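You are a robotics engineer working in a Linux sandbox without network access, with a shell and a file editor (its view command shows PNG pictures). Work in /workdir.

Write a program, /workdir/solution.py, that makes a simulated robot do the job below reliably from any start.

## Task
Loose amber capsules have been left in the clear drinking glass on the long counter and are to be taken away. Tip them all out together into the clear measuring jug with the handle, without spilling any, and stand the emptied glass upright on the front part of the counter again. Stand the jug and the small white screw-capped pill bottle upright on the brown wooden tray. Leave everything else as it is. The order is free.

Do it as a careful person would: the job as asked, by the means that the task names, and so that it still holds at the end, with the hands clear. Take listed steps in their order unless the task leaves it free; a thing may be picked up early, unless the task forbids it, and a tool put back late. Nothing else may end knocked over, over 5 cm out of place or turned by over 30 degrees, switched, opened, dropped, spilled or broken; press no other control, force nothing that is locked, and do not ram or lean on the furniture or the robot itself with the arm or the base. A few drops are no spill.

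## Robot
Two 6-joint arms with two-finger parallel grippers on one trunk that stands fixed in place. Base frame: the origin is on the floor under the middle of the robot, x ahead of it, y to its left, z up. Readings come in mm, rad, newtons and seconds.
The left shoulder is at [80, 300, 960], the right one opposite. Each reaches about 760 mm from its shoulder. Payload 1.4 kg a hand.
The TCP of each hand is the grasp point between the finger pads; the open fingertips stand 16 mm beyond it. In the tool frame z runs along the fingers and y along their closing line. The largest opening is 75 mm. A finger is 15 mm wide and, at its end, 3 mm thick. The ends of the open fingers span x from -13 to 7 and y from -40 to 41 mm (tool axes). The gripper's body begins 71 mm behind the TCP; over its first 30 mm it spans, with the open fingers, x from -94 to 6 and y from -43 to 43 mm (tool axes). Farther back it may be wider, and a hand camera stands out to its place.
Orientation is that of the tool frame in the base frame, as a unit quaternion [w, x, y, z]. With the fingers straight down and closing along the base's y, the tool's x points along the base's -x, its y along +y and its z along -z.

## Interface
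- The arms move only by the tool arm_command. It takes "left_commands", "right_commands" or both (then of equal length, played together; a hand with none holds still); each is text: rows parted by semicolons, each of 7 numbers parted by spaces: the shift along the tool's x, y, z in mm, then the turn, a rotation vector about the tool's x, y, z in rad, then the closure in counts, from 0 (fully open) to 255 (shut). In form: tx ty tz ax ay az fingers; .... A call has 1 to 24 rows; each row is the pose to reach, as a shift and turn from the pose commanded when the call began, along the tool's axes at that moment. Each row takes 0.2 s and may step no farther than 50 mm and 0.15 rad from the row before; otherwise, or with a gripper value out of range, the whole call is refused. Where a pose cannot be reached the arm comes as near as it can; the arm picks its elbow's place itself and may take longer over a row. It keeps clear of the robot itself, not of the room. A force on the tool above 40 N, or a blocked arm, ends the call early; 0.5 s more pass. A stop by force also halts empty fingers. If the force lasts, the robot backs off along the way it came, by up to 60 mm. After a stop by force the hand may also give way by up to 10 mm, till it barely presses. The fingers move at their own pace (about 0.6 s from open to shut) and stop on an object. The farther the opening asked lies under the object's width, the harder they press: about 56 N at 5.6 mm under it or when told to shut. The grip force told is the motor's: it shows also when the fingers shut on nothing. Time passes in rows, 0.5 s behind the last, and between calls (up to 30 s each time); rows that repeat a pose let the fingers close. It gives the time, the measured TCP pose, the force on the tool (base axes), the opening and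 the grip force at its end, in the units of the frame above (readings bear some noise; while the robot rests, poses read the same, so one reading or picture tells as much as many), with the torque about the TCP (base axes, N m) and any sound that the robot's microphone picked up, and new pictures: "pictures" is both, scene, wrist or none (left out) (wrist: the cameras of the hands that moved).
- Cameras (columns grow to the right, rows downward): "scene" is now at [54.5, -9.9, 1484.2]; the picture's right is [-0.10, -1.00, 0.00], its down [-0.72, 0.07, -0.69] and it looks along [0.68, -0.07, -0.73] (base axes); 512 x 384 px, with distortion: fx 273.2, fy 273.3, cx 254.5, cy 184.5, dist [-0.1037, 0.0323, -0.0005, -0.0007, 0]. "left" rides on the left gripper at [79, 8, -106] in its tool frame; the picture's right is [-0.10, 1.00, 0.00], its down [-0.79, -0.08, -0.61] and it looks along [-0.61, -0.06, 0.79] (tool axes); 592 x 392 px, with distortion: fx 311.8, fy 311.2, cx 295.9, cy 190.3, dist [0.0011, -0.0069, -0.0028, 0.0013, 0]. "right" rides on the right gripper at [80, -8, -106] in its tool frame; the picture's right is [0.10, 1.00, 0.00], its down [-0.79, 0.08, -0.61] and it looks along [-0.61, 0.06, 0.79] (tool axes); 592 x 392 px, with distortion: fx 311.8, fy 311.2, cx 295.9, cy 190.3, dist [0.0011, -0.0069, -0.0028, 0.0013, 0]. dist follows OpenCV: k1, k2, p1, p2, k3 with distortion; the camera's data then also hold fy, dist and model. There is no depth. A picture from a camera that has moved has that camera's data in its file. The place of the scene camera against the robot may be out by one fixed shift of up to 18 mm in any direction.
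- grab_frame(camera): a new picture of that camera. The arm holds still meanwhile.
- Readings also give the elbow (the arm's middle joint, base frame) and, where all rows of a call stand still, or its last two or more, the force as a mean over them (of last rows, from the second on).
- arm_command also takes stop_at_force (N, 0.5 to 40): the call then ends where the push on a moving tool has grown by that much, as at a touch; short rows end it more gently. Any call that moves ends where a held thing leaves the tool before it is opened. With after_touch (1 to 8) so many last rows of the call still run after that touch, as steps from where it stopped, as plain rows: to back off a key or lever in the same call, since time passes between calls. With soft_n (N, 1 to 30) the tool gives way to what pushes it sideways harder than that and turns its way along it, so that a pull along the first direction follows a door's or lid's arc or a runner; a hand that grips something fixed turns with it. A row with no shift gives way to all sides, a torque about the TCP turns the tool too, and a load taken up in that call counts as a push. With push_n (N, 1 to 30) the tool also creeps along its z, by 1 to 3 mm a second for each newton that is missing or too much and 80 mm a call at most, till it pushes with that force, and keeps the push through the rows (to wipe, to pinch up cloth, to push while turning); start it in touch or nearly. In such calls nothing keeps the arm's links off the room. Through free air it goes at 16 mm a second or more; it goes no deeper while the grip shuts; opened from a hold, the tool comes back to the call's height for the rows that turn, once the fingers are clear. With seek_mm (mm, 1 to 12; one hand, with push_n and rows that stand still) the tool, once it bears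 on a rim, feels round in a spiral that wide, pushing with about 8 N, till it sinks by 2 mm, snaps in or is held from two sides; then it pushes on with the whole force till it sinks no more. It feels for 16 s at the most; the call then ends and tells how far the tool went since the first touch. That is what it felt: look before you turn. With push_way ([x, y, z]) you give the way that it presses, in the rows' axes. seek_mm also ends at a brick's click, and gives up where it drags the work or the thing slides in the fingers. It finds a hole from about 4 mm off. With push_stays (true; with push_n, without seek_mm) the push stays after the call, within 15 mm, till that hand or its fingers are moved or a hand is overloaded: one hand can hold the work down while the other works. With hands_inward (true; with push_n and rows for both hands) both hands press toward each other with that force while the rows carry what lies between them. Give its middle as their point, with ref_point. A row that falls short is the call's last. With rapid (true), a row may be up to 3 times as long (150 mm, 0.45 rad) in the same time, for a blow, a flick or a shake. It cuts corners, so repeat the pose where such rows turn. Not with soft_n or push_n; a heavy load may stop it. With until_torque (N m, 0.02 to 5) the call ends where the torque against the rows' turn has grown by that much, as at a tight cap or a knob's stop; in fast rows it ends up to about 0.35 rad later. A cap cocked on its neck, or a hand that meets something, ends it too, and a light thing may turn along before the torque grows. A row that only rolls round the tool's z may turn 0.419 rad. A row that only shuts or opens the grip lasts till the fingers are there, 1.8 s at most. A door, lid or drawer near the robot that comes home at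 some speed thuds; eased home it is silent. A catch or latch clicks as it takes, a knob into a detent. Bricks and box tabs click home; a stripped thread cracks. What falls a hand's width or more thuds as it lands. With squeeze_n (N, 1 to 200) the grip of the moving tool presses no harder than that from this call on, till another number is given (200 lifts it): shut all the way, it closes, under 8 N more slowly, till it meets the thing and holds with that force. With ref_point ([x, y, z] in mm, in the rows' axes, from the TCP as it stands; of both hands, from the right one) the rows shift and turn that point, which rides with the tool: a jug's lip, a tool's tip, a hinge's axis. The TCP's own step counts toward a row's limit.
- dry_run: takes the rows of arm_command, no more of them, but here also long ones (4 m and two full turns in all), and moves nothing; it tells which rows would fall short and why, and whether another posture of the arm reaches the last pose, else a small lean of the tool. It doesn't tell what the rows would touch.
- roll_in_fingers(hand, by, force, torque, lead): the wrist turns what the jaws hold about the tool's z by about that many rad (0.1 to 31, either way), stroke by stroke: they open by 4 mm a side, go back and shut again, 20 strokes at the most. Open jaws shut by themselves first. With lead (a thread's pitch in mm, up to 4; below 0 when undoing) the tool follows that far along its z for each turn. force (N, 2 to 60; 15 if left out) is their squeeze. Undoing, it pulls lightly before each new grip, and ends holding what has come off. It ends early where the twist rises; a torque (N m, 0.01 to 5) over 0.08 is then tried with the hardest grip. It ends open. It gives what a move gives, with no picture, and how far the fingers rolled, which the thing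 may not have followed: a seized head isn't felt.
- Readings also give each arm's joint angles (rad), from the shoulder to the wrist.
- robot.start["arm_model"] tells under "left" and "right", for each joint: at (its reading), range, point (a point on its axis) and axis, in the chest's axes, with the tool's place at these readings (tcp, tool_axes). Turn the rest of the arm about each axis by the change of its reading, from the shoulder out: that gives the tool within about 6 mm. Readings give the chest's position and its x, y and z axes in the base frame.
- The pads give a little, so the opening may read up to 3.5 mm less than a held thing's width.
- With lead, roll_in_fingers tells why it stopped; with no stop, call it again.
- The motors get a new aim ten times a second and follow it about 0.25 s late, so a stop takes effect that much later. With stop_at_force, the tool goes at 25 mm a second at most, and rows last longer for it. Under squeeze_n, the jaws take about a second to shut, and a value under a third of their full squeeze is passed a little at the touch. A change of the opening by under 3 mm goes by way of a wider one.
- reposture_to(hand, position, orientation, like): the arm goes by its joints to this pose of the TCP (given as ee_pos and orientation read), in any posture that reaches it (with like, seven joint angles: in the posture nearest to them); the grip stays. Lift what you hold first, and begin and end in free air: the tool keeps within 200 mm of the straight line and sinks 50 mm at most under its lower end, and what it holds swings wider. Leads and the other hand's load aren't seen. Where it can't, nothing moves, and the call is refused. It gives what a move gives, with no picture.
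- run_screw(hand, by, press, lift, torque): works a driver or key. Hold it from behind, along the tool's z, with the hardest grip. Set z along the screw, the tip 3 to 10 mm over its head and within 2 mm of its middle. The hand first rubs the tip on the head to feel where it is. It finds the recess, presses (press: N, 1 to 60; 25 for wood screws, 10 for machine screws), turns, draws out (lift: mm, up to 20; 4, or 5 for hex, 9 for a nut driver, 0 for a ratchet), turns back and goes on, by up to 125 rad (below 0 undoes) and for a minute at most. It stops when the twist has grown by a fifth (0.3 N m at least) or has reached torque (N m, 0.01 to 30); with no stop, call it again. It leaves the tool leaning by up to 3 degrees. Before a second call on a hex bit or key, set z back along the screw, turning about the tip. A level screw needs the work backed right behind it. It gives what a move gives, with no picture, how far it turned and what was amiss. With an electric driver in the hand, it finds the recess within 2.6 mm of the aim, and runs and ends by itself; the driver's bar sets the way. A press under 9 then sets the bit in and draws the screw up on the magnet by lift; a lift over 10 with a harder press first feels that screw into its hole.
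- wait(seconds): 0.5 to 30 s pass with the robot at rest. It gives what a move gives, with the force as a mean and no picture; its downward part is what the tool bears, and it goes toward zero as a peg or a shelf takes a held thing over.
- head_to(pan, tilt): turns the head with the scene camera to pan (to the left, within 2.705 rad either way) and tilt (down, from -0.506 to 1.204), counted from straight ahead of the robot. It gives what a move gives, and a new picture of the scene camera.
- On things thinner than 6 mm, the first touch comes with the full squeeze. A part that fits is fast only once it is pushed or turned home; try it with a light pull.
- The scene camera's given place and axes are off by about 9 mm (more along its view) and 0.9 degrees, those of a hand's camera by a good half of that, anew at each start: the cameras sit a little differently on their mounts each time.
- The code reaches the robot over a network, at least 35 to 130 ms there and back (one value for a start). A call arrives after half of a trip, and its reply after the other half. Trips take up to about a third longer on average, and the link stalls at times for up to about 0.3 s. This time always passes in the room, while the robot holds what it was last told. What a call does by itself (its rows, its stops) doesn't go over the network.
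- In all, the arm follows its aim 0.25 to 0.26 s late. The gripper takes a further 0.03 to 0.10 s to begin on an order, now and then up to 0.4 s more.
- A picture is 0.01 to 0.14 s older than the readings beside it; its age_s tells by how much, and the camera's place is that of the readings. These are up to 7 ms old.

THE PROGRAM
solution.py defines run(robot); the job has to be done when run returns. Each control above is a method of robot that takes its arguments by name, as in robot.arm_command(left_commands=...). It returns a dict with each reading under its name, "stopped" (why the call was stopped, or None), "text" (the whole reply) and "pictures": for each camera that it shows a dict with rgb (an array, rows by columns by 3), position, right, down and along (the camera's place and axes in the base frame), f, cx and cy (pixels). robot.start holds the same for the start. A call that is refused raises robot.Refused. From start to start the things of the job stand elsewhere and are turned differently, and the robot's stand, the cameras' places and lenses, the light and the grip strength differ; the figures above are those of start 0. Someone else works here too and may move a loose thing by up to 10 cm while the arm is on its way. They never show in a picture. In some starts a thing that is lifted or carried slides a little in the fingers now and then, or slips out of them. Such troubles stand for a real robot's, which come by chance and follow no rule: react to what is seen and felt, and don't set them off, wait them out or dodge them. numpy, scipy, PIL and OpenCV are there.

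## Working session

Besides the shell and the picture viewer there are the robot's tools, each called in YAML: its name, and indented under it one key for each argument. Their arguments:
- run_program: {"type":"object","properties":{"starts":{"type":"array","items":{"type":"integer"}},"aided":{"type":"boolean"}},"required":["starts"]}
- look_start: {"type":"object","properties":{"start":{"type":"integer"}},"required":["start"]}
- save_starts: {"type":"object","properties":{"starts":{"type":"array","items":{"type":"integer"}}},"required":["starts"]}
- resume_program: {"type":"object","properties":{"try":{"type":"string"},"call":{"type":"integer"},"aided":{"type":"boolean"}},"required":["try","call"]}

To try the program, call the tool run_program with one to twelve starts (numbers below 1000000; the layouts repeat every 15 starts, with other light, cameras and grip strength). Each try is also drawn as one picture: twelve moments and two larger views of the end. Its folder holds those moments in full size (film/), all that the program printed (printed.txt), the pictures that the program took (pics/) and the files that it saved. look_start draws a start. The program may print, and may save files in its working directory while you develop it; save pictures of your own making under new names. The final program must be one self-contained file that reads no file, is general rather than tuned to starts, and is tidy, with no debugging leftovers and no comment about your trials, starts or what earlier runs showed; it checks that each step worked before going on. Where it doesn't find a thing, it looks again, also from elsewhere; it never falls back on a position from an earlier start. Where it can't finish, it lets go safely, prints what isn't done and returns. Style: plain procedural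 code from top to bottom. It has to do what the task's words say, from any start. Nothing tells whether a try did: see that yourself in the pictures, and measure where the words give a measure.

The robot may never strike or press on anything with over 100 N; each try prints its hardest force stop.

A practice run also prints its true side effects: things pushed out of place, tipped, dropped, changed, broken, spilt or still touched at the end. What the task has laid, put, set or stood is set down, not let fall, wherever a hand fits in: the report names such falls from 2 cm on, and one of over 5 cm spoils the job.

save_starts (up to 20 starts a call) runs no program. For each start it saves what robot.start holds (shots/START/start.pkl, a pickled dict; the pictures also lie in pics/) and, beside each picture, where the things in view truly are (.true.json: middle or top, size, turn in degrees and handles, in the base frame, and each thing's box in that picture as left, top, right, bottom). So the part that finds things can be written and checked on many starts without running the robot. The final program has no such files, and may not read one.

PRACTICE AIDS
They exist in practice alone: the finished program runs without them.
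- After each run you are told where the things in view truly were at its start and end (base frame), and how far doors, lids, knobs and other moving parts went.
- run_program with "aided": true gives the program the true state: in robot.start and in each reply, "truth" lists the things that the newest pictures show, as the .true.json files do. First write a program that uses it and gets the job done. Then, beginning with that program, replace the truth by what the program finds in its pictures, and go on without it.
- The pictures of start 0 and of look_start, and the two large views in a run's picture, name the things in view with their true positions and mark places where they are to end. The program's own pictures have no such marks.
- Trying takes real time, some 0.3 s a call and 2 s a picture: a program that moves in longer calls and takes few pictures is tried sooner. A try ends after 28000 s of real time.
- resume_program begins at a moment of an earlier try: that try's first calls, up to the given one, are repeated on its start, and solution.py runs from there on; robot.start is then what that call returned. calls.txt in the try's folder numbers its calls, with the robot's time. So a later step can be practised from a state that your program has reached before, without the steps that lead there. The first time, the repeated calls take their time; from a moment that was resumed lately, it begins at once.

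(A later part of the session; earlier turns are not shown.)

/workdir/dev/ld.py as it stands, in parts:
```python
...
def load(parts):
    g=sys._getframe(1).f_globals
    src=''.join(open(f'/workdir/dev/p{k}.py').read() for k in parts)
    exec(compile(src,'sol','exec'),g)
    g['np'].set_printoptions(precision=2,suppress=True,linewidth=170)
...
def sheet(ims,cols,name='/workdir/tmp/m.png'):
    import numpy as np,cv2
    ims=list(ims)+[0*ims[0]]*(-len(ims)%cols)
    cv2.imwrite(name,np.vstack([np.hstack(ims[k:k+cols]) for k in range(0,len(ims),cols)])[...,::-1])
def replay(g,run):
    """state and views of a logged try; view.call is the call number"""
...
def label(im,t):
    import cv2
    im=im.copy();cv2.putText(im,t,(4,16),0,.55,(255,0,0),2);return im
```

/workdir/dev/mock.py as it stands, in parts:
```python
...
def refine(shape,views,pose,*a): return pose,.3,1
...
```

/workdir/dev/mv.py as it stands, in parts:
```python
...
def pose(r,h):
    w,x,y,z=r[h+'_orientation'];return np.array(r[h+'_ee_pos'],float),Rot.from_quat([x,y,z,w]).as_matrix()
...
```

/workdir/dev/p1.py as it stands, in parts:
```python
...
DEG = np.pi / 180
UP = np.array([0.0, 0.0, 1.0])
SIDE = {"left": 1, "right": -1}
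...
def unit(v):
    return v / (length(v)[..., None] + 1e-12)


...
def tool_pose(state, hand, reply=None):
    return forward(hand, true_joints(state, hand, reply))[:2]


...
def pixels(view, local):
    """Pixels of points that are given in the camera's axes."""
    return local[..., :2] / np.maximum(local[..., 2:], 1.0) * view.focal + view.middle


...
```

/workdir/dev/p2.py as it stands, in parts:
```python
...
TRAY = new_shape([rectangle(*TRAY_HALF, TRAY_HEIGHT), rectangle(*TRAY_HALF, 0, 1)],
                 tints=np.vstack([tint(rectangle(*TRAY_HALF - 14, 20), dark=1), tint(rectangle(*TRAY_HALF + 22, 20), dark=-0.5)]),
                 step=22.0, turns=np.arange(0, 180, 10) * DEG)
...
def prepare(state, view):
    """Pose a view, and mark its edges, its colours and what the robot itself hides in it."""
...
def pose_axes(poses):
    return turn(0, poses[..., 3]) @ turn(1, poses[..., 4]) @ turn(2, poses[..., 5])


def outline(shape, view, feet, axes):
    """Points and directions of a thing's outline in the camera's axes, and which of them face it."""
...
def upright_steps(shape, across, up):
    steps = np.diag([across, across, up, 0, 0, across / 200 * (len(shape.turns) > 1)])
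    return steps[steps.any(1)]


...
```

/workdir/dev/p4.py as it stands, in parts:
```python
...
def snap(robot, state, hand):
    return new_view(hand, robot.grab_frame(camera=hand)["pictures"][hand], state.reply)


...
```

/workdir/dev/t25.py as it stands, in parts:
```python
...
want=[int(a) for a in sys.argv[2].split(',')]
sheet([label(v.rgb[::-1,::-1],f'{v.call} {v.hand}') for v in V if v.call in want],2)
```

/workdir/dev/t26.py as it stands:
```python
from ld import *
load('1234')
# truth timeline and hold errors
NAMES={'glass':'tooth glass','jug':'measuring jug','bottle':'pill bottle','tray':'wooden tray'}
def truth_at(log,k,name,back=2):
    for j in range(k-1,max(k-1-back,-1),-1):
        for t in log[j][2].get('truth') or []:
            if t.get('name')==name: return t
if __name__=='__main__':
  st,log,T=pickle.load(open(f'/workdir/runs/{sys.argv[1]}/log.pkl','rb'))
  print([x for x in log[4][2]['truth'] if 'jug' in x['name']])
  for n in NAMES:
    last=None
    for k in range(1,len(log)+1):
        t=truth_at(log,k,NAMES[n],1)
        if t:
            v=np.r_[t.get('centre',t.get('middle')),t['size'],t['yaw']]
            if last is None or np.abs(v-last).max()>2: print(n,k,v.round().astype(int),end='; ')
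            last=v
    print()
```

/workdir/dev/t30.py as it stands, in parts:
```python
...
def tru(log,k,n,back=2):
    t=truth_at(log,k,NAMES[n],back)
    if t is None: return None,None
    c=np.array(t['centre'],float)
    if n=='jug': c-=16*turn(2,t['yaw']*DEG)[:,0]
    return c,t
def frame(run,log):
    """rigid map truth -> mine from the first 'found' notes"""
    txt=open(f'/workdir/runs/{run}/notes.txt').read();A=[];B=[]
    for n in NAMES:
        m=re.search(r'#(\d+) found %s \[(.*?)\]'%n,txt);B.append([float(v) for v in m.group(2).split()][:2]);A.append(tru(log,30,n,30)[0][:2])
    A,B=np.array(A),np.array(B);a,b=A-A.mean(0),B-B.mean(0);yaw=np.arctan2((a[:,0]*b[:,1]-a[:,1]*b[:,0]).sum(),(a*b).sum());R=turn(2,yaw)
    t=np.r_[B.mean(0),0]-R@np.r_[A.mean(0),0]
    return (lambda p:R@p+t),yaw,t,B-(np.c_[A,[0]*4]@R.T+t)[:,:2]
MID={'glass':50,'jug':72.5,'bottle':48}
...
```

```bash
cd /workdir; grep -n "pick bottle" runs/010_start114/notes.txt | head -2; awk '/pick bottle/{f=1} f' runs/010_start114/notes.txt | head -60| cut -c1-220; cd dev; python3 t26.py 010_start114 | tail -4
```

```text
114:#149 pick bottle left -6.12 [ 19.4  17.6  25.1  -1.8 -19.8  16.3] 14.11
174:#181 pick bottle left 6.99 [ 20.1  10.   36.   -7.3 -10.3   8.2] 14.11
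#149 pick bottle left -6.12 [ 19.4  17.6  25.1  -1.8 -19.8  16.3] 14.11
#153    bottle [-2.   0.1 -0.6] 0.35 1.00
#153    glass [-0.4 -1.4  0.3] 0.31 0.75
#156    bottle [ 0.2  2.7 -0.5] 0.27 2.00
#156    glass [ 0.4 -0.6  1.1] 0.21 1.18
#156   final [517.7 416.4 857.3] [-1.8  2.8 -1.1]
#157   miss [-1.6 -0.2 -1.5]
#159   miss [-0.6 -0.8 -0.9]
#160   width 49.90 55.90
#161   width 49.90 lift miss [-0.1 -0.2 -4. ]
#163 hold bottle [-1.  -0.  -0.8] [-0.  1.] 1.22 0.15 0.15
#163 put bottle left [ 405.6 -172.3  867.8] -53.80 [-53.8  37.5  -6.9   7.4  -0.    0. ] 14.84
#166 STOP time_s: 353.8
left_ee_pos: [473.4, 387.8, 1071.1]
left_orientation: [0.477, 0.076, 0.875, -0.007]
left_wrist_force: [0.1, -0.2, -0.1]
left_moment: [0.03, 0.02, -0.05]
left_opening: 0.0
left_grasp_force: 41.6
left_joint angles: [-0.312, -0.072, 0.0, 1.812, 0.449, 1.227, -0.307]
left_elbow: [62.3, 300.8, 1222.9]
right_ee_pos: [228.8, -385.4, 1150.8]
right_orientation: [0.331, 0.235, 0.91, -0.081]
right_wrist_force: [0.4, 0.7, -1.4]
right_moment: [-0.01, 0.03, 0.0]
right_opening: 75.1
right_grasp_force: 0.1
right_joint angles: [-0.457, -0.525, 0.0, 1.569, 1.403, 1.593, 0.04]
right_elbow: [-40.2, -249.9, 1188.8]
left joints allow a turn about the tool's z of: [1.745, -2.443]
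chest position: [0.2, 0.1, 960.0]
chest axes: [[1.0, 0.0, 0.0], [0.0, 1.0, 0.0], [0.0, 0.0, 1.0]]
heard: thud
stopped in row 9 (left hand): the held thing left the tool; the commanded pose is now the measured one
#166 TROUBLE stopped in row 9 (left hand): the held thing left the tool; the commanded pose is now the measured one
#170      other [-0.7  1.8 -0.2] 0.65 0.89
#170    tray [ 2.8 -0.8 -1.5] 0.71 0.89
#172      other [-0.1  0.1  0. ] 0.67 1.64
#172    tray [-0.4 -0.1 -0.2] 0.68 1.64
#172 found tray [ 461.3 -294.3  859.1] 113.56
#172      other [-0.1  0.1 -0. ] 0.23 1.49
#172    jug [-0.4  4.4  2.8] 0.23 1.49
#172 handle 273.00 0.15 0.12
#175      other [ 0.2 -0.1 -0.1] 0.21 2.43
#175    jug [ 1.8 -1.6 -0.9] 0.21 2.42
#175 handle 351.00 0.12 0.12
#177      other [ 0.1 -0.2  0.3] 0.21 3.43
#177    jug [-0.1  0.1  0.1] 0.21 3.42
#177 handle 207.00 0.14 0.08
#177 found jug [ 497.2 -378.   866.2] 207.00
#177      other [-125.3 -124.7   -0.2] 0.00 0.00
#177    bottle [-1.3  1.5  0.6] 0.00 0.00
#179      other [2.9 2.5 1.4] 0.16 1.00
#179    bottle [12.4 30.6 -0.6] 0.14 1.00
#181      other [19.7  4.6  3.2] 0.18 2.00
#181    bottle [ 6.5  2.2 -2. ] 0.15 2.00
#181 found bottle [480.7 428.5 856. ] -0.06
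#181      other [-0.   0.1 -1.5] 0.24 1.56
#181    glass [ 1.8  3.  -2.7] 0.23 1.55
#181 found glass [425.6 291.7 860. ] 4.20
glass 1 [ 507  245  910   76   74  100 -171]; glass 40 [ 504  246  929   76   74  100 -168]; glass 43 [ 437  280  954   76   74  100 -163]; glass 48 [ 435  281  942   76   74  100 -163]; glass 49 [ 437  282  935   76   74  100 -163]; glass 50 [ 437  282  928   76   74  100 -163]; glass 51 [ 437  282  921   76   74  100 -163]; glass 52 [ 437  282  913   76   74  100 -163]; glass 54 [ 443  282  910   76   74  100 -163]; glass 55 [ 439  282  911   76   74  100 -163]; glass 72 [ 437  282  951   76   74  100 -164]; glass 77 [ 450  216 1054   76   74  100 -175]; glass 78 [ 519  168 1093   76   74  100 -180]; glass 84 [ 511  187 1073   76   74  100  167]; glass 87 [ 518  163 1060   76   74  100  170]; glass 88 [ 516  127 1079   76   74  100 -164]; glass 90 [ 511  183 1076   76   74  100  167]; glass 91 [ 520  164 1099   76   74  100  178]; glass 94 [ 451  213 1059   76   74  100 -178]; glass 95 [ 441  282  958   76   74  100 -166]; glass 99 [ 436  283  955   76   74  100 -166]; glass 100 [ 438  283  945   76   74  100 -166]; glass 101 [ 435  283  942   76   74  100 -166]; glass 102 [ 438  283  937   76   74  100 -166]; glass 103 [ 439  283  931   76   74  100 -166]; glass 104 [ 438  283  923   76   74  100 -166]; glass 105 [ 438  283  917   76   74  100 -166]; glass 106 [ 439  283  910   76   74  100 -166]; glass 107 [ 443  282  911   76   74  100 -166]; glass 108 [ 439  283  910   76   74  100 -166]; 
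jug 1 [ 497   90  932  173  120  145 -101]; jug 124 [507 100 956 173 120 145 -88]; jug 127 [ 505  -12  978  173  120  145 -103]; jug 128 [ 499 -134  992  173  120  145 -118]; jug 129 [ 491 -249 1009  173  120  145 -134]; jug 130 [ 482 -359 1028  173  120  145 -149]; jug 131 [ 480 -401  987  173  120  145 -155]; jug 135 [ 476 -397  977  173  120  145 -155]; jug 136 [ 477 -397  964  173  120  145 -155]; jug 137 [ 478 -397  960  173  120  145 -155]; jug 138 [ 478 -398  953  173  120  145 -155]; jug 139 [ 478 -398  946  173  120  145 -155]; jug 140 [ 481 -399  943  173  120  145 -156]; jug 141 [ 485 -402  942  173  120  145 -156]; jug 142 [ 481 -402  942  173  120  145 -156]; jug 143 [ 481 -399  940  173  120  145 -155]; 
bottle 1 [539 404 908  52  52  96  41]; bottle 161 [539 404 949  52  52  96  41]; bottle 166 [541 442 886  52  52  96 -46]; bottle 214 [580 417 886  52  52  96  25]; bottle 215 [ 590  422  886   52   52   96 -155]; 
tray 1 [ 460 -307  877  360  136   34  -68]; 
```

```bash
cd /workdir/dev; cat t30.py; python3 t30.py 010_start113 010_start112 010_start111 010_start114 2>&1 | cut -c1-200 | head -70
```

```text
from t26 import *
import re
np.set_printoptions(precision=1,suppress=True,linewidth=200,floatmode='fixed',sign=' ')
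def tru(log,k,n,back=2):
    t=truth_at(log,k,NAMES[n],back)
    if t is None: return None,None
    c=np.array(t['centre'],float)
    if n=='jug': c-=16*turn(2,t['yaw']*DEG)[:,0]
    return c,t
def frame(run,log):
    """rigid map truth -> mine from the first 'found' notes"""
    txt=open(f'/workdir/runs/{run}/notes.txt').read();A=[];B=[]
    for n in NAMES:
        m=re.search(r'#(\d+) found %s \[(.*?)\]'%n,txt);B.append([float(v) for v in m.group(2).split()][:2]);A.append(tru(log,30,n,30)[0][:2])
    A,B=np.array(A),np.array(B);a,b=A-A.mean(0),B-B.mean(0);yaw=np.arctan2((a[:,0]*b[:,1]-a[:,1]*b[:,0]).sum(),(a*b).sum());R=turn(2,yaw)
    t=np.r_[B.mean(0),0]-R@np.r_[A.mean(0),0]
    return (lambda p:R@p+t),yaw,t,B-(np.c_[A,[0]*4]@R.T+t)[:,:2]
MID={'glass':50,'jug':72.5,'bottle':48}
if __name__=='__main__':
  for run in sys.argv[1:]:
    S,V,log=replay(globals(),run);T=pickle.load(open(f'/workdir/runs/{run}/log.pkl','rb'))[2];f,yaw,t,res=frame(run,log)
    print(run,'yaw %.1f'%(yaw/DEG),t,'resid',res.ravel())
    for h in T['holds'][:9]:
        v=[v for v in V if v.call<=h['call']][-1];p,R=tool_pose(S,h['hand'],v.reply);c,tt=tru(log,h['call'],h['name'])
        B=R@bearings(SimpleNamespace(**h['before'])).T
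        e=[(p+R@(x['foot']+x['axes'][:,2]*MID[h['name']])-f(c))@B for x in (h['before'],h['after'])]
        tl=[np.degrees(np.arccos((R@x['axes'])[2,2])) for x in (h['before'],h['after'])]
        print('  ',h['call'],h['name'],h['hand'][0],'w',v.reply[h['hand']+'_opening'],'err before',e[0],'after',e[1],'tilt before %.0f after %.0f true'%tuple(tl),tt['tilt'],'foot z',tt['foot_top_z'][0])
010_start113 yaw -0.9 [ 0.5  1.9  0.0] resid [-0.4  0.8 -0.5  0.6  0.5 -1.2  0.4 -0.2]
   44 glass l w 69.3 err before [-1.9  2.3  0.9] after [-1.9  2.3  0.9] tilt before 0 after 0 true 1 foot z 902.0
   53 glass l w 69.3 err before [-5.5  3.6  0.7] after [-5.5  3.6  0.7] tilt before 1 after 1 true 1 foot z 1042.0
   57 glass l w 67.5 err before [-6.6  2.7  0.4] after [ 5.3  2.7 -1.4] tilt before 0 after 1 true 2 foot z 1041.0
   76 glass l w 66.2 err before [ 4.1  2.1 -5.8] after [-2.3  2.2  1.1] tilt before 0 after 2 true 4 foot z 912.0
010_start112 yaw -1.0 [-1.3 -1.0  0.0] resid [-0.1 -0.1 -1.7  1.3  1.0 -3.5  0.7  2.3]
   43 glass l w 69.5 err before [ 0.1  1.1 -1.6] after [ 0.1  1.1 -1.6] tilt before 0 after 0 true 1 foot z 900.0
   52 glass l w 69.4 err before [ 1.2  3.3 -0.3] after [ 1.2  3.3 -0.3] tilt before 0 after 0 true 1 foot z 1040.0
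   69 glass l w 69.7 err before [ 0.0  0.7 -2.1] after [ 0.0  0.7 -2.1] tilt before 0 after 0 true 0 foot z 910.0
   99 jug r w 7.0 err before [ 1.8  1.0 -5.3] after [ 0.2 -0.4 -0.7] tilt before 0 after 2 true 1 foot z 902.0
   106 jug r w 7.0 err before [-0.4  0.9 -1.1] after [-0.4  0.9 -1.1] tilt before 0 after 0 true 3 foot z 904.0
   116 jug r w 7.0 err before [-0.5  1.4 -0.9] after [-3.1  3.8  0.1] tilt before 0 after 3 true 3 foot z 904.0
   127 jug r w 6.9 err before [-4.1  5.1  0.2] after [-4.1  5.1  0.2] tilt before 0 after 0 true 1 foot z 907.0
   139 jug r w 6.9 err before [-3.6  4.2  0.0] after [-3.6  4.2  0.0] tilt before 0 after 0 true 1 foot z 909.0
   150 jug r w 6.9 err before [-4.3  4.2 -0.1] after [-4.3  4.2 -0.1] tilt before 0 after 0 true 1 foot z 909.0
010_start111 yaw -0.2 [-4.7 -0.8  0.0] resid [-2.2  0.0  2.6 -0.6  0.5 -2.6 -0.8  3.2]
   43 glass l w 69.9 err before [ 0.5 -1.3 -4.9] after [  1.7  -1.3 -10.8] tilt before 1 after 0 true 1 foot z 901.0
   48 glass l w 69.9 err before [ 1.4 -1.7 -9.7] after [ 1.4 -1.7 -9.7] tilt before 0 after 0 true 1 foot z 911.0
   83 glass r w 68.7 err before [ 0.5 -0.3 -4.5] after [ 0.5 -0.3 -4.5] tilt before 0 after 0 true 0 foot z 899.0
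   89 glass r w 68.7 err before [ 1.2 -2.4 -3.6] after [ 1.2 -2.4 -3.6] tilt before 0 after 0 true 0 foot z 1043.0
   107 glass r w 68.5 err before [ 0.3 -0.0 -5.8] after [ 0.3 -0.0 -5.8] tilt before 0 after 0 true 0 foot z 907.0
   138 jug r w 4.8 err before [ 1.3  0.6 -2.1] after [ 1.3  0.6 -2.1] tilt before 0 after 0 true 2 foot z 902.0
   146 jug r w 4.8 err before [-1.9  1.4 -3.3] after [-1.9  1.4 -3.3] tilt before 1 after 1 true 2 foot z 907.0
   176 bottle l w 51.0 err before [ 3.0 -0.7 -3.9] after [ 3.0 -0.7 -3.9] tilt before 0 after 0 true 1 foot z 901.0
   187 bottle l w 51.0 err before [ 4.9 -0.9 -1.6] after [-0.8 -0.9 -6.8] tilt before 0 after 1 true 1 foot z 910.0
010_start114 yaw 1.4 [-6.7 -0.5  0.0] resid [-0.6 -0.6  0.3 -0.7  0.1 -1.3  0.2  2.6]
   42 glass l w 71.9 err before [-0.4 -0.6 23.0] after [-0.8 -0.7  0.5] tilt before 0 after 1 true 3 foot z 876.0
   46 glass l w 71.9 err before [-1.3  0.1  0.6] after [-1.3  0.1  0.6] tilt before 0 after 0 true 2 foot z 902.0
   74 glass l w 68.3 err before [-4.6  0.1 -2.3] after [-4.6  0.1 -2.3] tilt before 1 after 1 true 1 foot z 901.0
   82 glass l w 68.3 err before [-2.6 -0.5 -3.6] after [-2.6 -0.5 -3.6] tilt before 0 after 0 true 0 foot z 1043.0
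   98 glass l w 68.0 err before [-5.7  0.5 -1.6] after [-1.7  0.5  0.3] tilt before 0 after 0 true 0 foot z 908.0
   126 jug r w 3.7 err before [-15.0  -0.3  17.1] after [ 0.2 -0.9  1.2] tilt before 1 after 5 true 6 foot z 874.0
   134 jug r w 3.7 err before [ 1.8 -3.0 -0.4] after [ 4.9 -4.1  7.4] tilt before 0 after 2 true 3 foot z 909.0
   163 bottle l w 49.9 err before [-4.2 -1.2 -2.6] after [-4.2 -1.2 -2.6] tilt before 1 after 1 true 1 foot z 900.0
```

```bash
cd /workdir/dev; cat > t42.py <<'EOF'
# true hold over time: TCP relative to the thing's foot (ahead, left, up), opening
from t30 import *
def trace(run,name,a,b,hand=None):
    S,V,log=replay(globals(),run);f,yaw,t,res=frame(run,log);r=None;last=None
    for k,(n,kw,x) in enumerate(log,1):
        if 'left_opening' in x: r=x
        if not a<=k<=b or n=='grab_frame': continue
        hands=[h for h in SIDE if r[h+'_grasp_force']>20]
        c,tt=tru(log,k,name,1)
        if not hands or c is None: continue
        h=hands[0];p,R=tool_pose(S,h,r)
        v=(f(c)-p)@R
        if last is None: B=np.array([unit(R[:,2]*[1,1,0]),np.cross(UP,unit(R[:,2]*[1,1,0])),UP])@R
        w=-v@B.T+[0,0,MID[name]]
        if last is None or np.abs(w-last).max()>1.5 or k==b: print(k,h[0],'tcp in thing',w,'w',r[h+'_opening'],'F',r[h+'_grasp_force'],'tilt',tt['tilt'],'footz',tt['foot_top_z'][0]);last=w
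if __name__=='__main__':
    trace(sys.argv[1],sys.argv[2],int(sys.argv[3]),int(sys.argv[4]))
EOF
python3 t42.py 010_start113 glass 40 90; python3 t42.py 010_start114 glass 36 110; python3 t42.py 010_start114 jug 110 145;  sed -n '160,170p' ../runs/010_start114/calls.txt | cut -c1-600
```

```text
41 l tcp in thing [-6.3  1.4 42.4] w 69.3 F 53.7 tilt 0 footz 860.0
47 l tcp in thing [-8.9  1.9 42.9] w 69.3 F 54.4 tilt 1 footz 992.0
49 l tcp in thing [-11.4   2.3  43.2] w 69.3 F 53.5 tilt 0 footz 1087.0
58 l tcp in thing [-13.6   2.3  43.3] w 67.5 F 53.9 tilt 1 footz 1045.0
59 l tcp in thing [-17.4   0.6  41.9] w 67.0 F 50.6 tilt 71 footz 1011.0
62 l tcp in thing [-17.1  -1.1  41.8] w 67.0 F 49.4 tilt 100 footz 1001.0
65 l tcp in thing [-17.4  -1.1  39.9] w 67.0 F 50.1 tilt 69 footz 1015.0
66 l tcp in thing [-17.1   2.4  37.2] w 66.2 F 47.0 tilt 3 footz 1050.0
71 l tcp in thing [-14.1   3.2  38.0] w 66.2 F 46.7 tilt 4 footz 967.0
72 l tcp in thing [-12.2   2.3  38.3] w 66.2 F 46.7 tilt 4 footz 911.0
77 l tcp in thing [-13.4   1.4  36.8] w 66.2 F 46.9 tilt 4 footz 909.0
39 l tcp in thing [-8.3 -0.5 40.1] w 69.2 F 55.5 tilt 0 footz 860.0
40 l tcp in thing [-5.4 -0.6 65.0] w 71.9 F 55.7 tilt 3 footz 876.0
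71 l tcp in thing [-9.3 -0.1 39.4] w 68.3 F 56.0 tilt 0 footz 860.0
76 l tcp in thing [-8.6 -0.1 41.1] w 68.3 F 56.0 tilt 1 footz 902.0
77 l tcp in thing [-8.6 -1.4 39.6] w 68.3 F 56.3 tilt 0 footz 1004.0
84 l tcp in thing [-9.2 -1.2 41.2] w 67.6 F 53.0 tilt 70 footz 1010.0
87 l tcp in thing [-10.1   0.9  40.8] w 67.6 F 53.2 tilt 100 footz 1000.0
90 l tcp in thing [-10.1   0.8  37.9] w 67.7 F 53.0 tilt 69 footz 1014.0
94 l tcp in thing [-10.1   0.6  40.3] w 68.0 F 52.6 tilt 0 footz 1009.0
100 l tcp in thing [-11.0  -1.6  40.4] w 68.0 F 53.4 tilt 0 footz 895.0
123 r tcp in thing [   3.8   55.9  119.2] w 8.6 F 56.0 tilt 2 footz 859.0
124 r tcp in thing [-13.8  55.5 140.3] w 3.7 F 55.7 tilt 6 footz 874.0
127 r tcp in thing [-14.0  53.1 140.6] w 3.7 F 55.9 tilt 6 footz 895.0
129 r tcp in thing [-12.4  53.2 140.4] w 3.7 F 56.0 tilt 3 footz 932.0
130 r tcp in thing [-11.8  53.3 138.9] w 3.7 F 55.8 tilt 3 footz 950.0
141 r tcp in thing [-12.3  55.6 138.2] w 3.7 F 56.4 tilt 3 footz 864.0
160 339.6 s arm_command
161 341.9 s arm_command
162 342.0 s grab_frame
163 342.1 s grab_frame
164 346.5 s arm_command
165 350.3 s arm_command
166 353.8 s arm_command
167 355.8 s arm_command
168 358.6 s arm_command
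169 362.0 s arm_command
170 362.0 s grab_frame
```

```bash
cd /workdir; awk '/pick jug/{f=1} f' runs/010_start112/notes.txt | grep -v other | head -75| cut -c1-130; cd dev; cat t39.py; python3 t39.py 010_start112 104 165
```

```text
#87 pick jug right 13.66 [ 30.1  28.7 -12.8  31.1 -11.4  17.3] 14.01
#92    jug [ 3.1 -6.7  0.3] 0.17 1.30
#92    glass [ 0.9 -3.2  0.7] 0.23 0.88
#92   final [519.2  -3.  855.3] [ 3.1 -6.7  0.3]
#94   miss [-0.6 -0.1 -0.1]
#95   miss [-0.5  0.5 -0.1]
#96   width 7.00 53.10
#97   width 7.00 lift miss [-1.1 -0.1 -1.7]
#99 hold jug [-1.4 -3.7  4.7] [-2.  -0.2] 1.20 0.12 0.16
#99 put jug right [ 481.8 -331.7  861.9] -4.29 [-14.7   5.2  18.   23.    7.2   0.3] 14.34
#106 hold jug [-1.4  4.3  1.9] [2.  0.7] 1.23 0.16 0.17
#106   align [-0.1  3.4  1.7] 0.19 0.92
#106    tray [ 1.4 -0.5  2. ] 0.49 0.97
#106   hover [-1.2  0.6 43.4]
#109     lag [ 1.4 -0.   2.2] 32.57 [0.80 0.40 0.60]
#110     lag [ 6.5 -1.   8.3] 31.57 [0.20 0.10 1.20]
#111   down [ 483.  -332.2  863.8] [ 6.8 -2.3 27.4] [-0.50 0.30 -1.60]
#112 TROUBLE the jug came down on the tray's rim
#112 put jug right [ 483.  -332.2  863.8] -4.35 [-14.7   5.4  17.4  23.5   7.2   0.3] 14.52
#116 hold jug [-3.2  5.6  1.1] [2.8 0. ] 1.23 0.13 0.18
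#116   align [-0.1  0.1  0.3] 0.20 0.95
#116    tray [-3.2  2.9  0.7] 0.65 0.94
#116   hover [-5.4 23.5 44.1]
#119     lag [ 0.7 -0.6  2. ] 33.02 [1.40 -0.30 1.20]
#120     lag [ 5.3 -0.2  7.4] 31.58 [1.50 0.30 2.20]
#121     lag [ 8.2  1.  13.3] 30.63 [2.40 -1.60 6.10]
#122   down [ 484.7 -348.6  864.6] [ 9.3 -0.  25.7] [1.00 0.00 -1.60]
#123 TROUBLE the jug came down on the tray's rim
#123 put jug right [ 484.7 -348.6  864.6] -6.53 [-16.2   7.   15.   24.1   6.7  -3.1] 14.61
#127 hold jug [ 2.8  1.4 -0.4] [0.5 0. ] 1.25 0.16 0.17
#127   align [ 2.9 -0.   1.7] 0.20 0.91
#127    tray [-0.7  0.4  1.9] 0.50 0.93
#127   hover [ 0.9 -1.9 42.1]
#131     lag [-0.3 -0.9  3.2] 36.15 [0.70 -0.10 -0.30]
#132     lag [ 3.  -1.1  6.7] 32.66 [1.10 -0.30 1.70]
#133     lag [ 7.4  0.2 11.7] 31.11 [0.30 -1.10 2.10]
#134   down [ 484.1 -348.2  866.5] [ 6.1  0.2 24.2] [-2.70 1.10 -0.90]
#135 TROUBLE the jug came down on the tray's rim
#135 put jug right [ 484.1 -348.2  866.5] -6.48 [-16.1   6.8  14.7  24.5   6.7  -3.1] 14.82
#139 hold jug [ 2.5  0.5 -0.4] [ 0.4 -0.6] 1.25 0.17 0.18
#139   align [ 1.7  1.  -0.1] 0.20 0.92
#139    tray [ 0.9 -1.   1.2] 0.51 0.93
#139   hover [-1.1  2.2 43.9]
#142     lag [ 0.5 -0.7  1.3] 35.60 [-1.00 0.30 0.30]
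#143     lag [ 3.8 -0.4  4.9] 32.25 [1.90 -0.10 1.80]
#144     lag [ 7.1 -0.  11.4] 31.89 [2.40 0.00 1.70]
#145   down [ 485.1 -349.2  867.7] [ 6.9  0.2 23.2] [-0.80 0.60 -1.90]
#146 TROUBLE the jug came down on the tray's rim
#146 put jug right [ 485.1 -349.2  867.7] -6.60 [-16.2   7.   14.2  24.8   6.7  -3.1] 14.86
#150 hold jug [3.1 0.8 0.1] [0.4 0.1] 1.25 0.16 0.17
#150   align [ 3.1  0.9 -1.8] 0.20 0.94
#150    tray [-0.8  0.7  1.1] 0.50 0.93
#150   hover [ 0.9 -0.8 42.6]
#153     lag [-0.6 -0.6  0.2] 35.35 [4.30 -1.60 -0.10]
#154     lag [ 1.7 -1.1  5.1] 33.23 [2.70 -1.00 1.20]
#155     lag [ 5.5 -0.6 10.1] 31.60 [2.60 -1.50 1.80]
#156   down [ 484.2 -348.5  868.7] [ 4.7 -0.7 22.7] [-2.90 1.20 -4.70]
#157 TROUBLE the jug came down on the tray's rim
#157 put jug right [ 484.2 -348.5  868.7] -6.52 [-16.2   6.8  14.3  25.    6.7  -3.1] 14.97
#161 hold jug [ 3.5  0.9 -0.5] [ 0.3 -0.6] 1.28 0.17 0.19
#161   align [2.5 1.4 0.4] 0.22 0.95
#161    tray [-12.1  -3.8  -1.6] 0.67 0.97
#161   hover [11.7  3.5 46.3]
#164 hold jug [ 3.9  1.1 -0.5] [ 0.2 -0.6] 1.27 0.16 0.18
#164   align [2.7 2.9 0.7] 0.22 0.95
#164    tray [-0.2 -2.4 -1.5] 0.70 0.99
#164   hover [ 2.1  2.4 46.8]
#167     lag [0.8 0.8 0.5] 32.64 [3.40 -0.80 1.40]
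#168     lag [0.3 0.5 0.6] 25.75 [1.70 -0.20 -1.00]
#169     lag [0.5 0.9 0.3] 18.38 [-0.70 0.50 -1.00]
#170     lag [0.  0.2 0.2] 11.32 [1.20 0.20 -0.10]
#171     lag [0.3 0.1 5.4] 9.42 [1.00 -0.50 4.80]
#172     lag [-0.1  0.6 12.2] 9.39 [0.20 -0.90 6.90]
#173   down [ 471.8 -354.8  865.6] [-0.4 -0.5  2.8] [-2.80 1.00 -1.30]
#178    jug [4.6 0.1 0.6] 0.16 0.96
from t30 import *
run=sys.argv[1];S,V,log=replay(globals(),run);f,yaw,t,res=frame(run,log)
for k in range(int(sys.argv[2]),int(sys.argv[3])):
    n,kw,r=log[k-1]
    if n!='arm_command': continue
    c,tj=tru(log,k,'jug',1);tc,tt=tru(log,k,'tray',400)
    if c is None: continue
    p,R=tool_pose(S,'right',r);T=turn(2,tt['yaw']*DEG)
    print(k,list(kw)[0][0],len(list(kw.values())[0].split(';')),'jug in tray',(c-tc)@T,'tilt',tj['tilt'],'foot',tj['foot_top_z'][0],'yaw',tj['yaw'],'tray',tc[:2],tt['yaw'],'tcp in tray',(p-f(tc))@turn(2,yaw)@T,r['right_wrist_force'])
104 l 10 jug in tray [  22.7   13.7  104.0] tilt 3 foot 904.0 yaw 154.0 tray [ 470.0 -305.0] -74.0 tcp in tray [ 74.5  -4.7 147.4] [3.6, -1.1, -0.2]
107 r 4 jug in tray [  21.4   13.0  105.0] tilt 3 foot 905.0 yaw 154.0 tray [ 470.0 -305.0] -74.0 tcp in tray [ 73.9  -5.1 147.7] [-4.5, 1.4, -3.9]
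108 r 6 jug in tray [ 23.2  15.6  94.0] tilt 3 foot 894.0 yaw 154.0 tray [ 470.0 -305.0] -74.0 tcp in tray [ 75.7  -3.7 136.6] [1.0, 0.2, -0.2]
109 r 5 jug in tray [ 24.4  16.3  89.0] tilt 3 foot 890.0 yaw 154.0 tray [ 470.0 -305.0] -74.0 tcp in tray [ 76.2  -2.8 131.6] [0.8, 0.4, 0.6]
110 r 5 jug in tray [ 27.1  21.8  88.0] tilt 4 foot 886.0 yaw 154.0 tray [ 470.0 -305.0] -74.0 tcp in tray [  78.5    1.9  130.7] [0.2, 0.1, 1.2]
111 r 2 jug in tray [ 26.5  19.8  88.0] tilt 4 foot 888.0 yaw 154.0 tray [ 470.0 -305.0] -74.0 tcp in tray [ 77.8  -0.2 131.2] [-0.5, 0.3, -1.6]
112 r 7 jug in tray [  22.7   13.7  104.0] tilt 3 foot 904.0 yaw 154.0 tray [ 470.0 -305.0] -74.0 tcp in tray [ 74.3  -4.5 147.3] [1.2, -0.3, -2.6]
113 r 4 jug in tray [  22.7   13.7  104.0] tilt 3 foot 904.0 yaw 154.0 tray [ 470.0 -305.0] -74.0 tcp in tray [ 74.3  -4.5 147.3] [0.5, 0.3, -2.6]
114 l 9 jug in tray [  22.7   13.7  104.0] tilt 3 foot 904.0 yaw 154.0 tray [ 470.0 -305.0] -74.0 tcp in tray [ 74.3  -4.5 147.3] [0.0, 0.3, -2.5]
117 r 6 jug in tray [  42.6   12.4  103.0] tilt 1 foot 906.0 yaw 156.0 tray [ 470.0 -305.0] -74.0 tcp in tray [ 93.0  -3.0 148.7] [-3.5, 2.8, -4.1]
118 r 6 jug in tray [ 43.1  14.3  94.0] tilt 1 foot 897.0 yaw 156.0 tray [ 470.0 -305.0] -74.0 tcp in tray [ 94.1  -1.1 140.4] [0.4, 0.5, 0.0]
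119 r 5 jug in tray [ 44.4  15.0  88.0] tilt 1 foot 891.0 yaw 156.0 tray [ 470.0 -305.0] -74.0 tcp in tray [ 94.7  -1.2 133.9] [1.4, -0.3, 1.2]
120 r 5 jug in tray [ 44.6  20.2  87.0] tilt 3 foot 887.0 yaw 157.0 tray [ 470.0 -305.0] -74.0 tcp in tray [  95.5    3.3  132.3] [1.5, 0.3, 2.2]
121 r 5 jug in tray [ 44.7  24.4  86.0] tilt 4 foot 884.0 yaw 157.0 tray [ 470.0 -305.0] -74.0 tcp in tray [  95.1    6.4  131.2] [2.4, -1.6, 6.1]
122 r 2 jug in tray [ 45.1  22.2  87.0] tilt 3 foot 885.0 yaw 157.0 tray [ 470.0 -305.0] -74.0 tcp in tray [  95.0    4.0  131.6] [1.0, 0.0, -1.6]
123 r 7 jug in tray [  42.8   13.3  105.0] tilt 1 foot 907.0 yaw 156.0 tray [ 470.0 -305.0] -74.0 tcp in tray [ 92.6  -2.2 149.9] [-2.3, 0.3, -3.9]
124 r 4 jug in tray [  45.7   14.3  104.0] tilt 1 foot 907.0 yaw 154.0 tray [ 470.0 -305.0] -74.0 tcp in tray [ 93.6  -2.9 150.3] [3.5, -2.1, -1.1]
125 l 9 jug in tray [  45.7   14.3  104.0] tilt 1 foot 907.0 yaw 154.0 tray [ 470.0 -305.0] -74.0 tcp in tray [ 93.6  -2.9 150.3] [4.1, -1.4, 0.2]
128 r 4 jug in tray [  45.5   13.4  109.0] tilt 1 foot 910.0 yaw 154.0 tray [ 470.0 -305.0] -74.0 tcp in tray [ 93.1  -3.7 155.3] [3.5, -0.9, -1.0]
129 r 6 jug in tray [ 44.2  12.7  98.0] tilt 1 foot 900.0 yaw 154.0 tray [ 470.0 -305.0] -74.0 tcp in tray [ 92.7  -4.3 144.6] [2.7, -1.5, -0.3]
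130 r 2 jug in tray [ 43.5  13.9  97.0] tilt 1 foot 899.0 yaw 154.0 tray [ 470.0 -305.0] -74.0 tcp in tray [ 92.3  -4.1 143.3] [0.5, 0.7, -2.2]
131 r 5 jug in tray [ 43.5  13.9  91.0] tilt 1 foot 893.0 yaw 154.0 tray [ 470.0 -305.0] -74.0 tcp in tray [ 92.8  -4.4 137.1] [0.7, -0.1, -0.3]
132 r 5 jug in tray [ 45.6  17.5  87.0] tilt 2 foot 888.0 yaw 154.0 tray [ 470.0 -305.0] -74.0 tcp in tray [ 93.8  -1.1 133.6] [1.1, -0.3, 1.7]
133 r 5 jug in tray [ 45.1  22.8  86.0] tilt 4 foot 884.0 yaw 154.0 tray [ 470.0 -305.0] -74.0 tcp in tray [  93.8    3.4  131.5] [0.3, -1.1, 2.1]
134 r 2 jug in tray [ 44.0  19.0  87.0] tilt 3 foot 887.0 yaw 154.0 tray [ 470.0 -305.0] -74.0 tcp in tray [ 93.1  -0.7 132.0] [-2.7, 1.1, -0.9]
135 r 8 jug in tray [  42.3   13.2  107.0] tilt 1 foot 909.0 yaw 154.0 tray [ 470.0 -305.0] -74.0 tcp in tray [ 91.2  -4.6 152.0] [-2.6, 0.4, -4.9]
136 r 4 jug in tray [  42.3   13.2  107.0] tilt 1 foot 909.0 yaw 154.0 tray [ 470.0 -305.0] -74.0 tcp in tray [ 91.2  -4.6 152.0] [-2.9, 0.2, -4.5]
137 l 4 jug in tray [  42.3   13.2  107.0] tilt 1 foot 909.0 yaw 154.0 tray [ 470.0 -305.0] -74.0 tcp in tray [ 91.4  -4.3 152.8] [-3.2, 0.6, -4.6]
140 r 4 jug in tray [  43.5   13.9  106.0] tilt 1 foot 908.0 yaw 154.0 tray [ 470.0 -305.0] -74.0 tcp in tray [ 93.4  -3.3 152.1] [-3.9, 1.1, -3.8]
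141 r 6 jug in tray [ 43.8  14.9  98.0] tilt 1 foot 901.0 yaw 154.0 tray [ 470.0 -305.0] -74.0 tcp in tray [ 93.5  -3.4 143.9] [1.3, 0.1, -0.1]
142 r 5 jug in tray [ 43.8  14.9  91.0] tilt 1 foot 893.0 yaw 154.0 tray [ 470.0 -305.0] -74.0 tcp in tray [ 94.7  -3.1 136.3] [-1.0, 0.3, 0.3]
143 r 5 jug in tray [ 45.2  19.7  87.0] tilt 2 foot 888.0 yaw 154.0 tray [ 470.0 -305.0] -74.0 tcp in tray [  95.3    0.2  132.9] [1.9, -0.1, 1.8]
144 r 5 jug in tray [ 45.1  22.8  87.0] tilt 4 foot 885.0 yaw 154.0 tray [ 470.0 -305.0] -74.0 tcp in tray [  95.8    3.4  132.4] [2.4, 0.0, 1.7]
145 r 2 jug in tray [ 44.5  20.9  87.0] tilt 3 foot 886.0 yaw 154.0 tray [ 470.0 -305.0] -74.0 tcp in tray [  94.5    0.9  132.2] [-0.8, 0.6, -1.9]
146 r 8 jug in tray [  44.8   14.6  106.0] tilt 1 foot 909.0 yaw 154.0 tray [ 470.0 -305.0] -74.0 tcp in tray [ 92.9  -3.4 152.3] [-2.6, -0.5, -3.8]
147 r 4 jug in tray [  44.8   14.6  106.0] tilt 1 foot 909.0 yaw 154.0 tray [ 470.0 -305.0] -74.0 tcp in tray [ 93.4  -3.5 152.9] [-2.3, 0.7, -5.0]
148 l 4 jug in tray [  44.8   14.6  107.0] tilt 1 foot 909.0 yaw 154.0 tray [ 470.0 -305.0] -74.0 tcp in tray [ 93.4  -3.5 152.9] [-1.6, 0.7, -4.1]
151 r 4 jug in tray [  43.3   13.0  108.0] tilt 1 foot 911.0 yaw 154.0 tray [ 470.0 -305.0] -74.0 tcp in tray [ 92.3  -5.3 153.6] [-1.2, 0.0, -3.8]
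152 r 6 jug in tray [ 44.2  12.7  98.0] tilt 1 foot 900.0 yaw 154.0 tray [ 470.0 -305.0] -74.0 tcp in tray [ 92.3  -4.8 144.1] [3.6, -0.9, 0.0]
153 r 5 jug in tray [ 44.7  13.5  90.0] tilt 1 foot 892.0 yaw 153.0 tray [ 470.0 -305.0] -74.0 tcp in tray [ 92.8  -4.6 136.5] [4.3, -1.6, -0.1]
154 r 5 jug in tray [ 45.5  16.3  88.0] tilt 2 foot 888.0 yaw 153.0 tray [ 470.0 -305.0] -74.0 tcp in tray [ 93.8  -2.6 134.3] [2.7, -1.0, 1.2]
155 r 5 jug in tray [ 45.9  21.4  87.0] tilt 3 foot 885.0 yaw 153.0 tray [ 470.0 -305.0] -74.0 tcp in tray [  94.3    1.2  132.3] [2.6, -1.5, 1.8]
156 r 2 jug in tray [ 44.8  17.6  87.0] tilt 3 foot 887.0 yaw 153.0 tray [ 470.0 -305.0] -74.0 tcp in tray [ 93.6  -2.0 132.9] [-2.9, 1.2, -4.7]
157 r 8 jug in tray [  43.5   12.8  108.0] tilt 1 foot 910.0 yaw 153.0 tray [ 470.0 -305.0] -74.0 tcp in tray [ 92.4  -5.3 154.1] [-3.1, 1.0, -4.4]
158 r 4 jug in tray [  43.5   12.8  108.0] tilt 1 foot 910.0 yaw 153.0 tray [ 470.0 -305.0] -74.0 tcp in tray [ 92.6  -5.0 154.9] [-3.7, 0.7, -3.9]
159 l 6 jug in tray [  43.5   12.8  109.0] tilt 1 foot 910.0 yaw 153.0 tray [ 470.0 -305.0] -74.0 tcp in tray [ 92.6  -5.0 154.9] [-2.8, 0.3, -3.5]
162 r 5 jug in tray [  43.7    3.5  107.0] tilt 1 foot 910.0 yaw 154.0 tray [ 470.0 -305.0] -74.0 tcp in tray [ 93.8 -15.4 154.2] [5.9, -0.7, 0.1]
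```

```bash
cd /workdir; grep -B1 "  tray" runs/010_start112/notes.txt | cut -c1-100 | head -60; cd dev; cat > t43.py <<'EOF'
from t30 import *
run='010_start112';S,V,log=replay(globals(),run);f,yaw,t,res=frame(run,log)
tc,tt=tru(log,100,'tray',400);pose=np.r_[f(tc)[:2],S.counter[2],0,0,tt['yaw']*DEG+yaw];print(pose,S.counter)
ims=[]
for v in V:
    if v.call in (106,116,127,161):
        prepare(S,v);fit=refine(TRAY,[v],pose,upright_steps(TRAY,3,1.5));print(v.call,v.hand,fit[0]-pose,fit[1:],v.place)
        im=v.rgb.copy();P,T,ok=outline(TRAY,v,pose[None,:3],pose_axes(pose[None]))
        for p in pixels(v,P[0][ok[0]]): cv2.circle(im,tuple(np.clip(p*8,-1e6,1e6).astype(int)),10,(255,0,0),-1,cv2.LINE_AA,3)
        ims.append(label(im[::-1,::-1],str(v.call)))
sheet(ims,2)
EOF
python3 t43.py
```

```text
#30      other [-0.   0.1 -0. ] 0.76 5.87
#30    tray [ 0. -0. -0.] 0.76 5.87
--
#36      other [  79.3 -111.8    2.4] 0.41 0.46
#36    tray [ 9.2  2.3 -3.5] 0.33 0.45
--
#52      other [-6.7 12.5  4.6] 0.41 0.56
#52    tray [ -4.2 -12.2  -0.4] 0.40 0.57
--
#56      other [-1.5 19.9  4.1] 0.34 0.56
#56    tray [ 7.8  9.6 -0.6] 0.40 0.48
--
#106      other [-6.6  4.5  2.9] 0.47 0.91
#106    tray [ 1.4 -0.5  2. ] 0.49 0.97
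--
#116   align [-0.1  0.1  0.3] 0.20 0.95
#116    tray [-3.2  2.9  0.7] 0.65 0.94
--
#127      other [-5.3  0.6  0.4] 0.50 0.89
#127    tray [-0.7  0.4  1.9] 0.50 0.93
--
#139      other [-4.9 -0.  -1. ] 0.48 0.89
#139    tray [ 0.9 -1.   1.2] 0.51 0.93
--
#150      other [-4.8  0.  -2.1] 0.47 0.89
#150    tray [-0.8  0.7  1.1] 0.50 0.93
--
#161   align [2.5 1.4 0.4] 0.22 0.95
#161    tray [-12.1  -3.8  -1.6] 0.67 0.97
--
#164   align [2.7 2.9 0.7] 0.22 0.95
#164    tray [-0.2 -2.4 -1.5] 0.70 0.99
--
#205      other [-16.3  93.5  -1.9] 0.33 1.10
#205    tray [5.1 3.  2.6] 0.45 1.02
--
#223      other [ 0.  -0.  -0.1] 0.74 2.04
#223    tray [-4.4 -0.3 -2.1] 0.74 2.04
[ 463.2 -314.4  859.4    0.0    0.0   -1.3] [359.9   0.0 859.4   0.0   0.0  -0.0]
106 left [ 0.1  0.8  0.7  0.0  0.0 -0.0] (np.float64(0.6706872294011529), np.float64(0.7668728298611112)) [ 356.0  -72.2 1232.4]
116 left [-1.8  1.3  0.3  0.0  0.0 -0.0] (np.float64(0.8383199796086426), np.float64(0.6985677083333334)) [ 303.9 -108.0 1175.4]
127 left [ 2.5  2.0  0.8  0.0  0.0 -0.0] (np.float64(0.6772471802685482), np.float64(0.7777777777777778)) [ 354.9  -70.8 1233.7]
161 left [ 2.9  2.2  0.5  0.0  0.0 -0.0] (np.float64(0.7513444471462755), np.float64(0.8888888888888888)) [ 327.6  -19.8 1207.6]
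```

View /workdir/tmp/m.png

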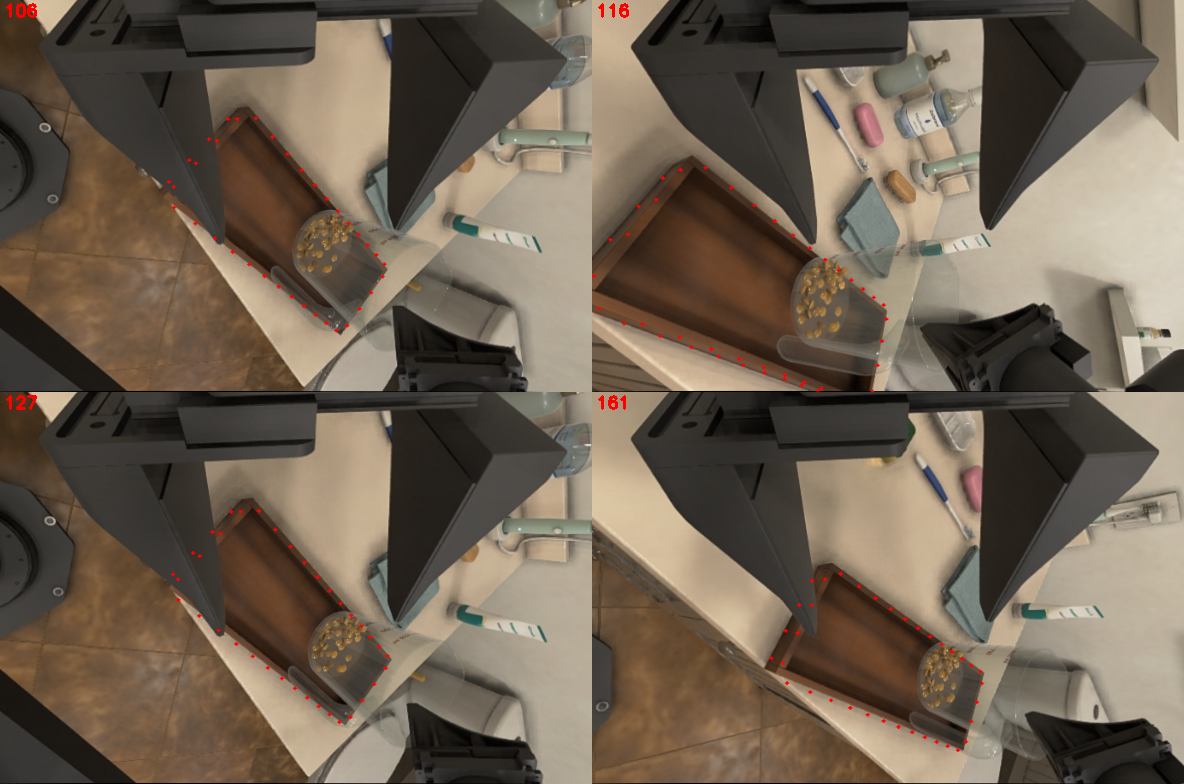

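```bash
cd /workdir/dev; python3 - <<'EOF'
from ld import *
load('1234')
S,V,log=replay(globals(),'010_start114')
print([(v.call,v.hand[0]) for v in V if v.call>160])
sheet([label(v.rgb[::-1,::-1],f'{v.call} {v.hand}') for v in V if v.call>177][:4],2)
for k in (164,165,166):
    n,kw,r=log[k-1];print(k,{a:len(b.split(';')) for a,b in kw.items()},[t for t in r['truth'] if 'pill' in t['name']], r['left_ee_pos'])
EOF
```

```text
[(162, 'l'), (163, 'r'), (170, 'r'), (172, 'r'), (175, 'r'), (177, 'r'), (179, 'l'), (181, 'l'), (185, 'r'), (187, 'l'), (189, 'l'), (193, 'r'), (195, 'l'), (198, 'r'), (200, 'l'), (203, 'r'), (205, 'l'), (208, 'r'), (210, 'l'), (211, 'r'), (218, 'l'), (220, 'l'), (223, 'r'), (225, 'l'), (226, 'r'), (228, 'r'), (230, 'r'), (233, 'r'), (235, 'l'), (237, 'l')]
164 {'right_commands': 16} [{'name': 'pill bottle', 'centre': [539.0, 404.0, 950.0], 'size': [52.0, 52.0, 96.0], 'yaw': 41.0, 'tilt': 0, 'foot_top_z': [902.0, 998.0]}] [532.0, 406.7, 958.3]
165 {'right_commands': 16} [{'name': 'pill bottle', 'centre': [539.0, 404.0, 950.0], 'size': [52.0, 52.0, 96.0], 'yaw': 41.0, 'tilt': 0, 'foot_top_z': [902.0, 999.0]}] [532.2, 406.7, 958.8]
166 {'left_commands': 9} [{'name': 'pill bottle', 'centre': [541.0, 442.0, 886.0], 'size': [52.0, 52.0, 96.0], 'yaw': -46.0, 'tilt': 90, 'foot_top_z': [857.0, 915.0]}] [473.4, 387.8, 1071.1]
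```

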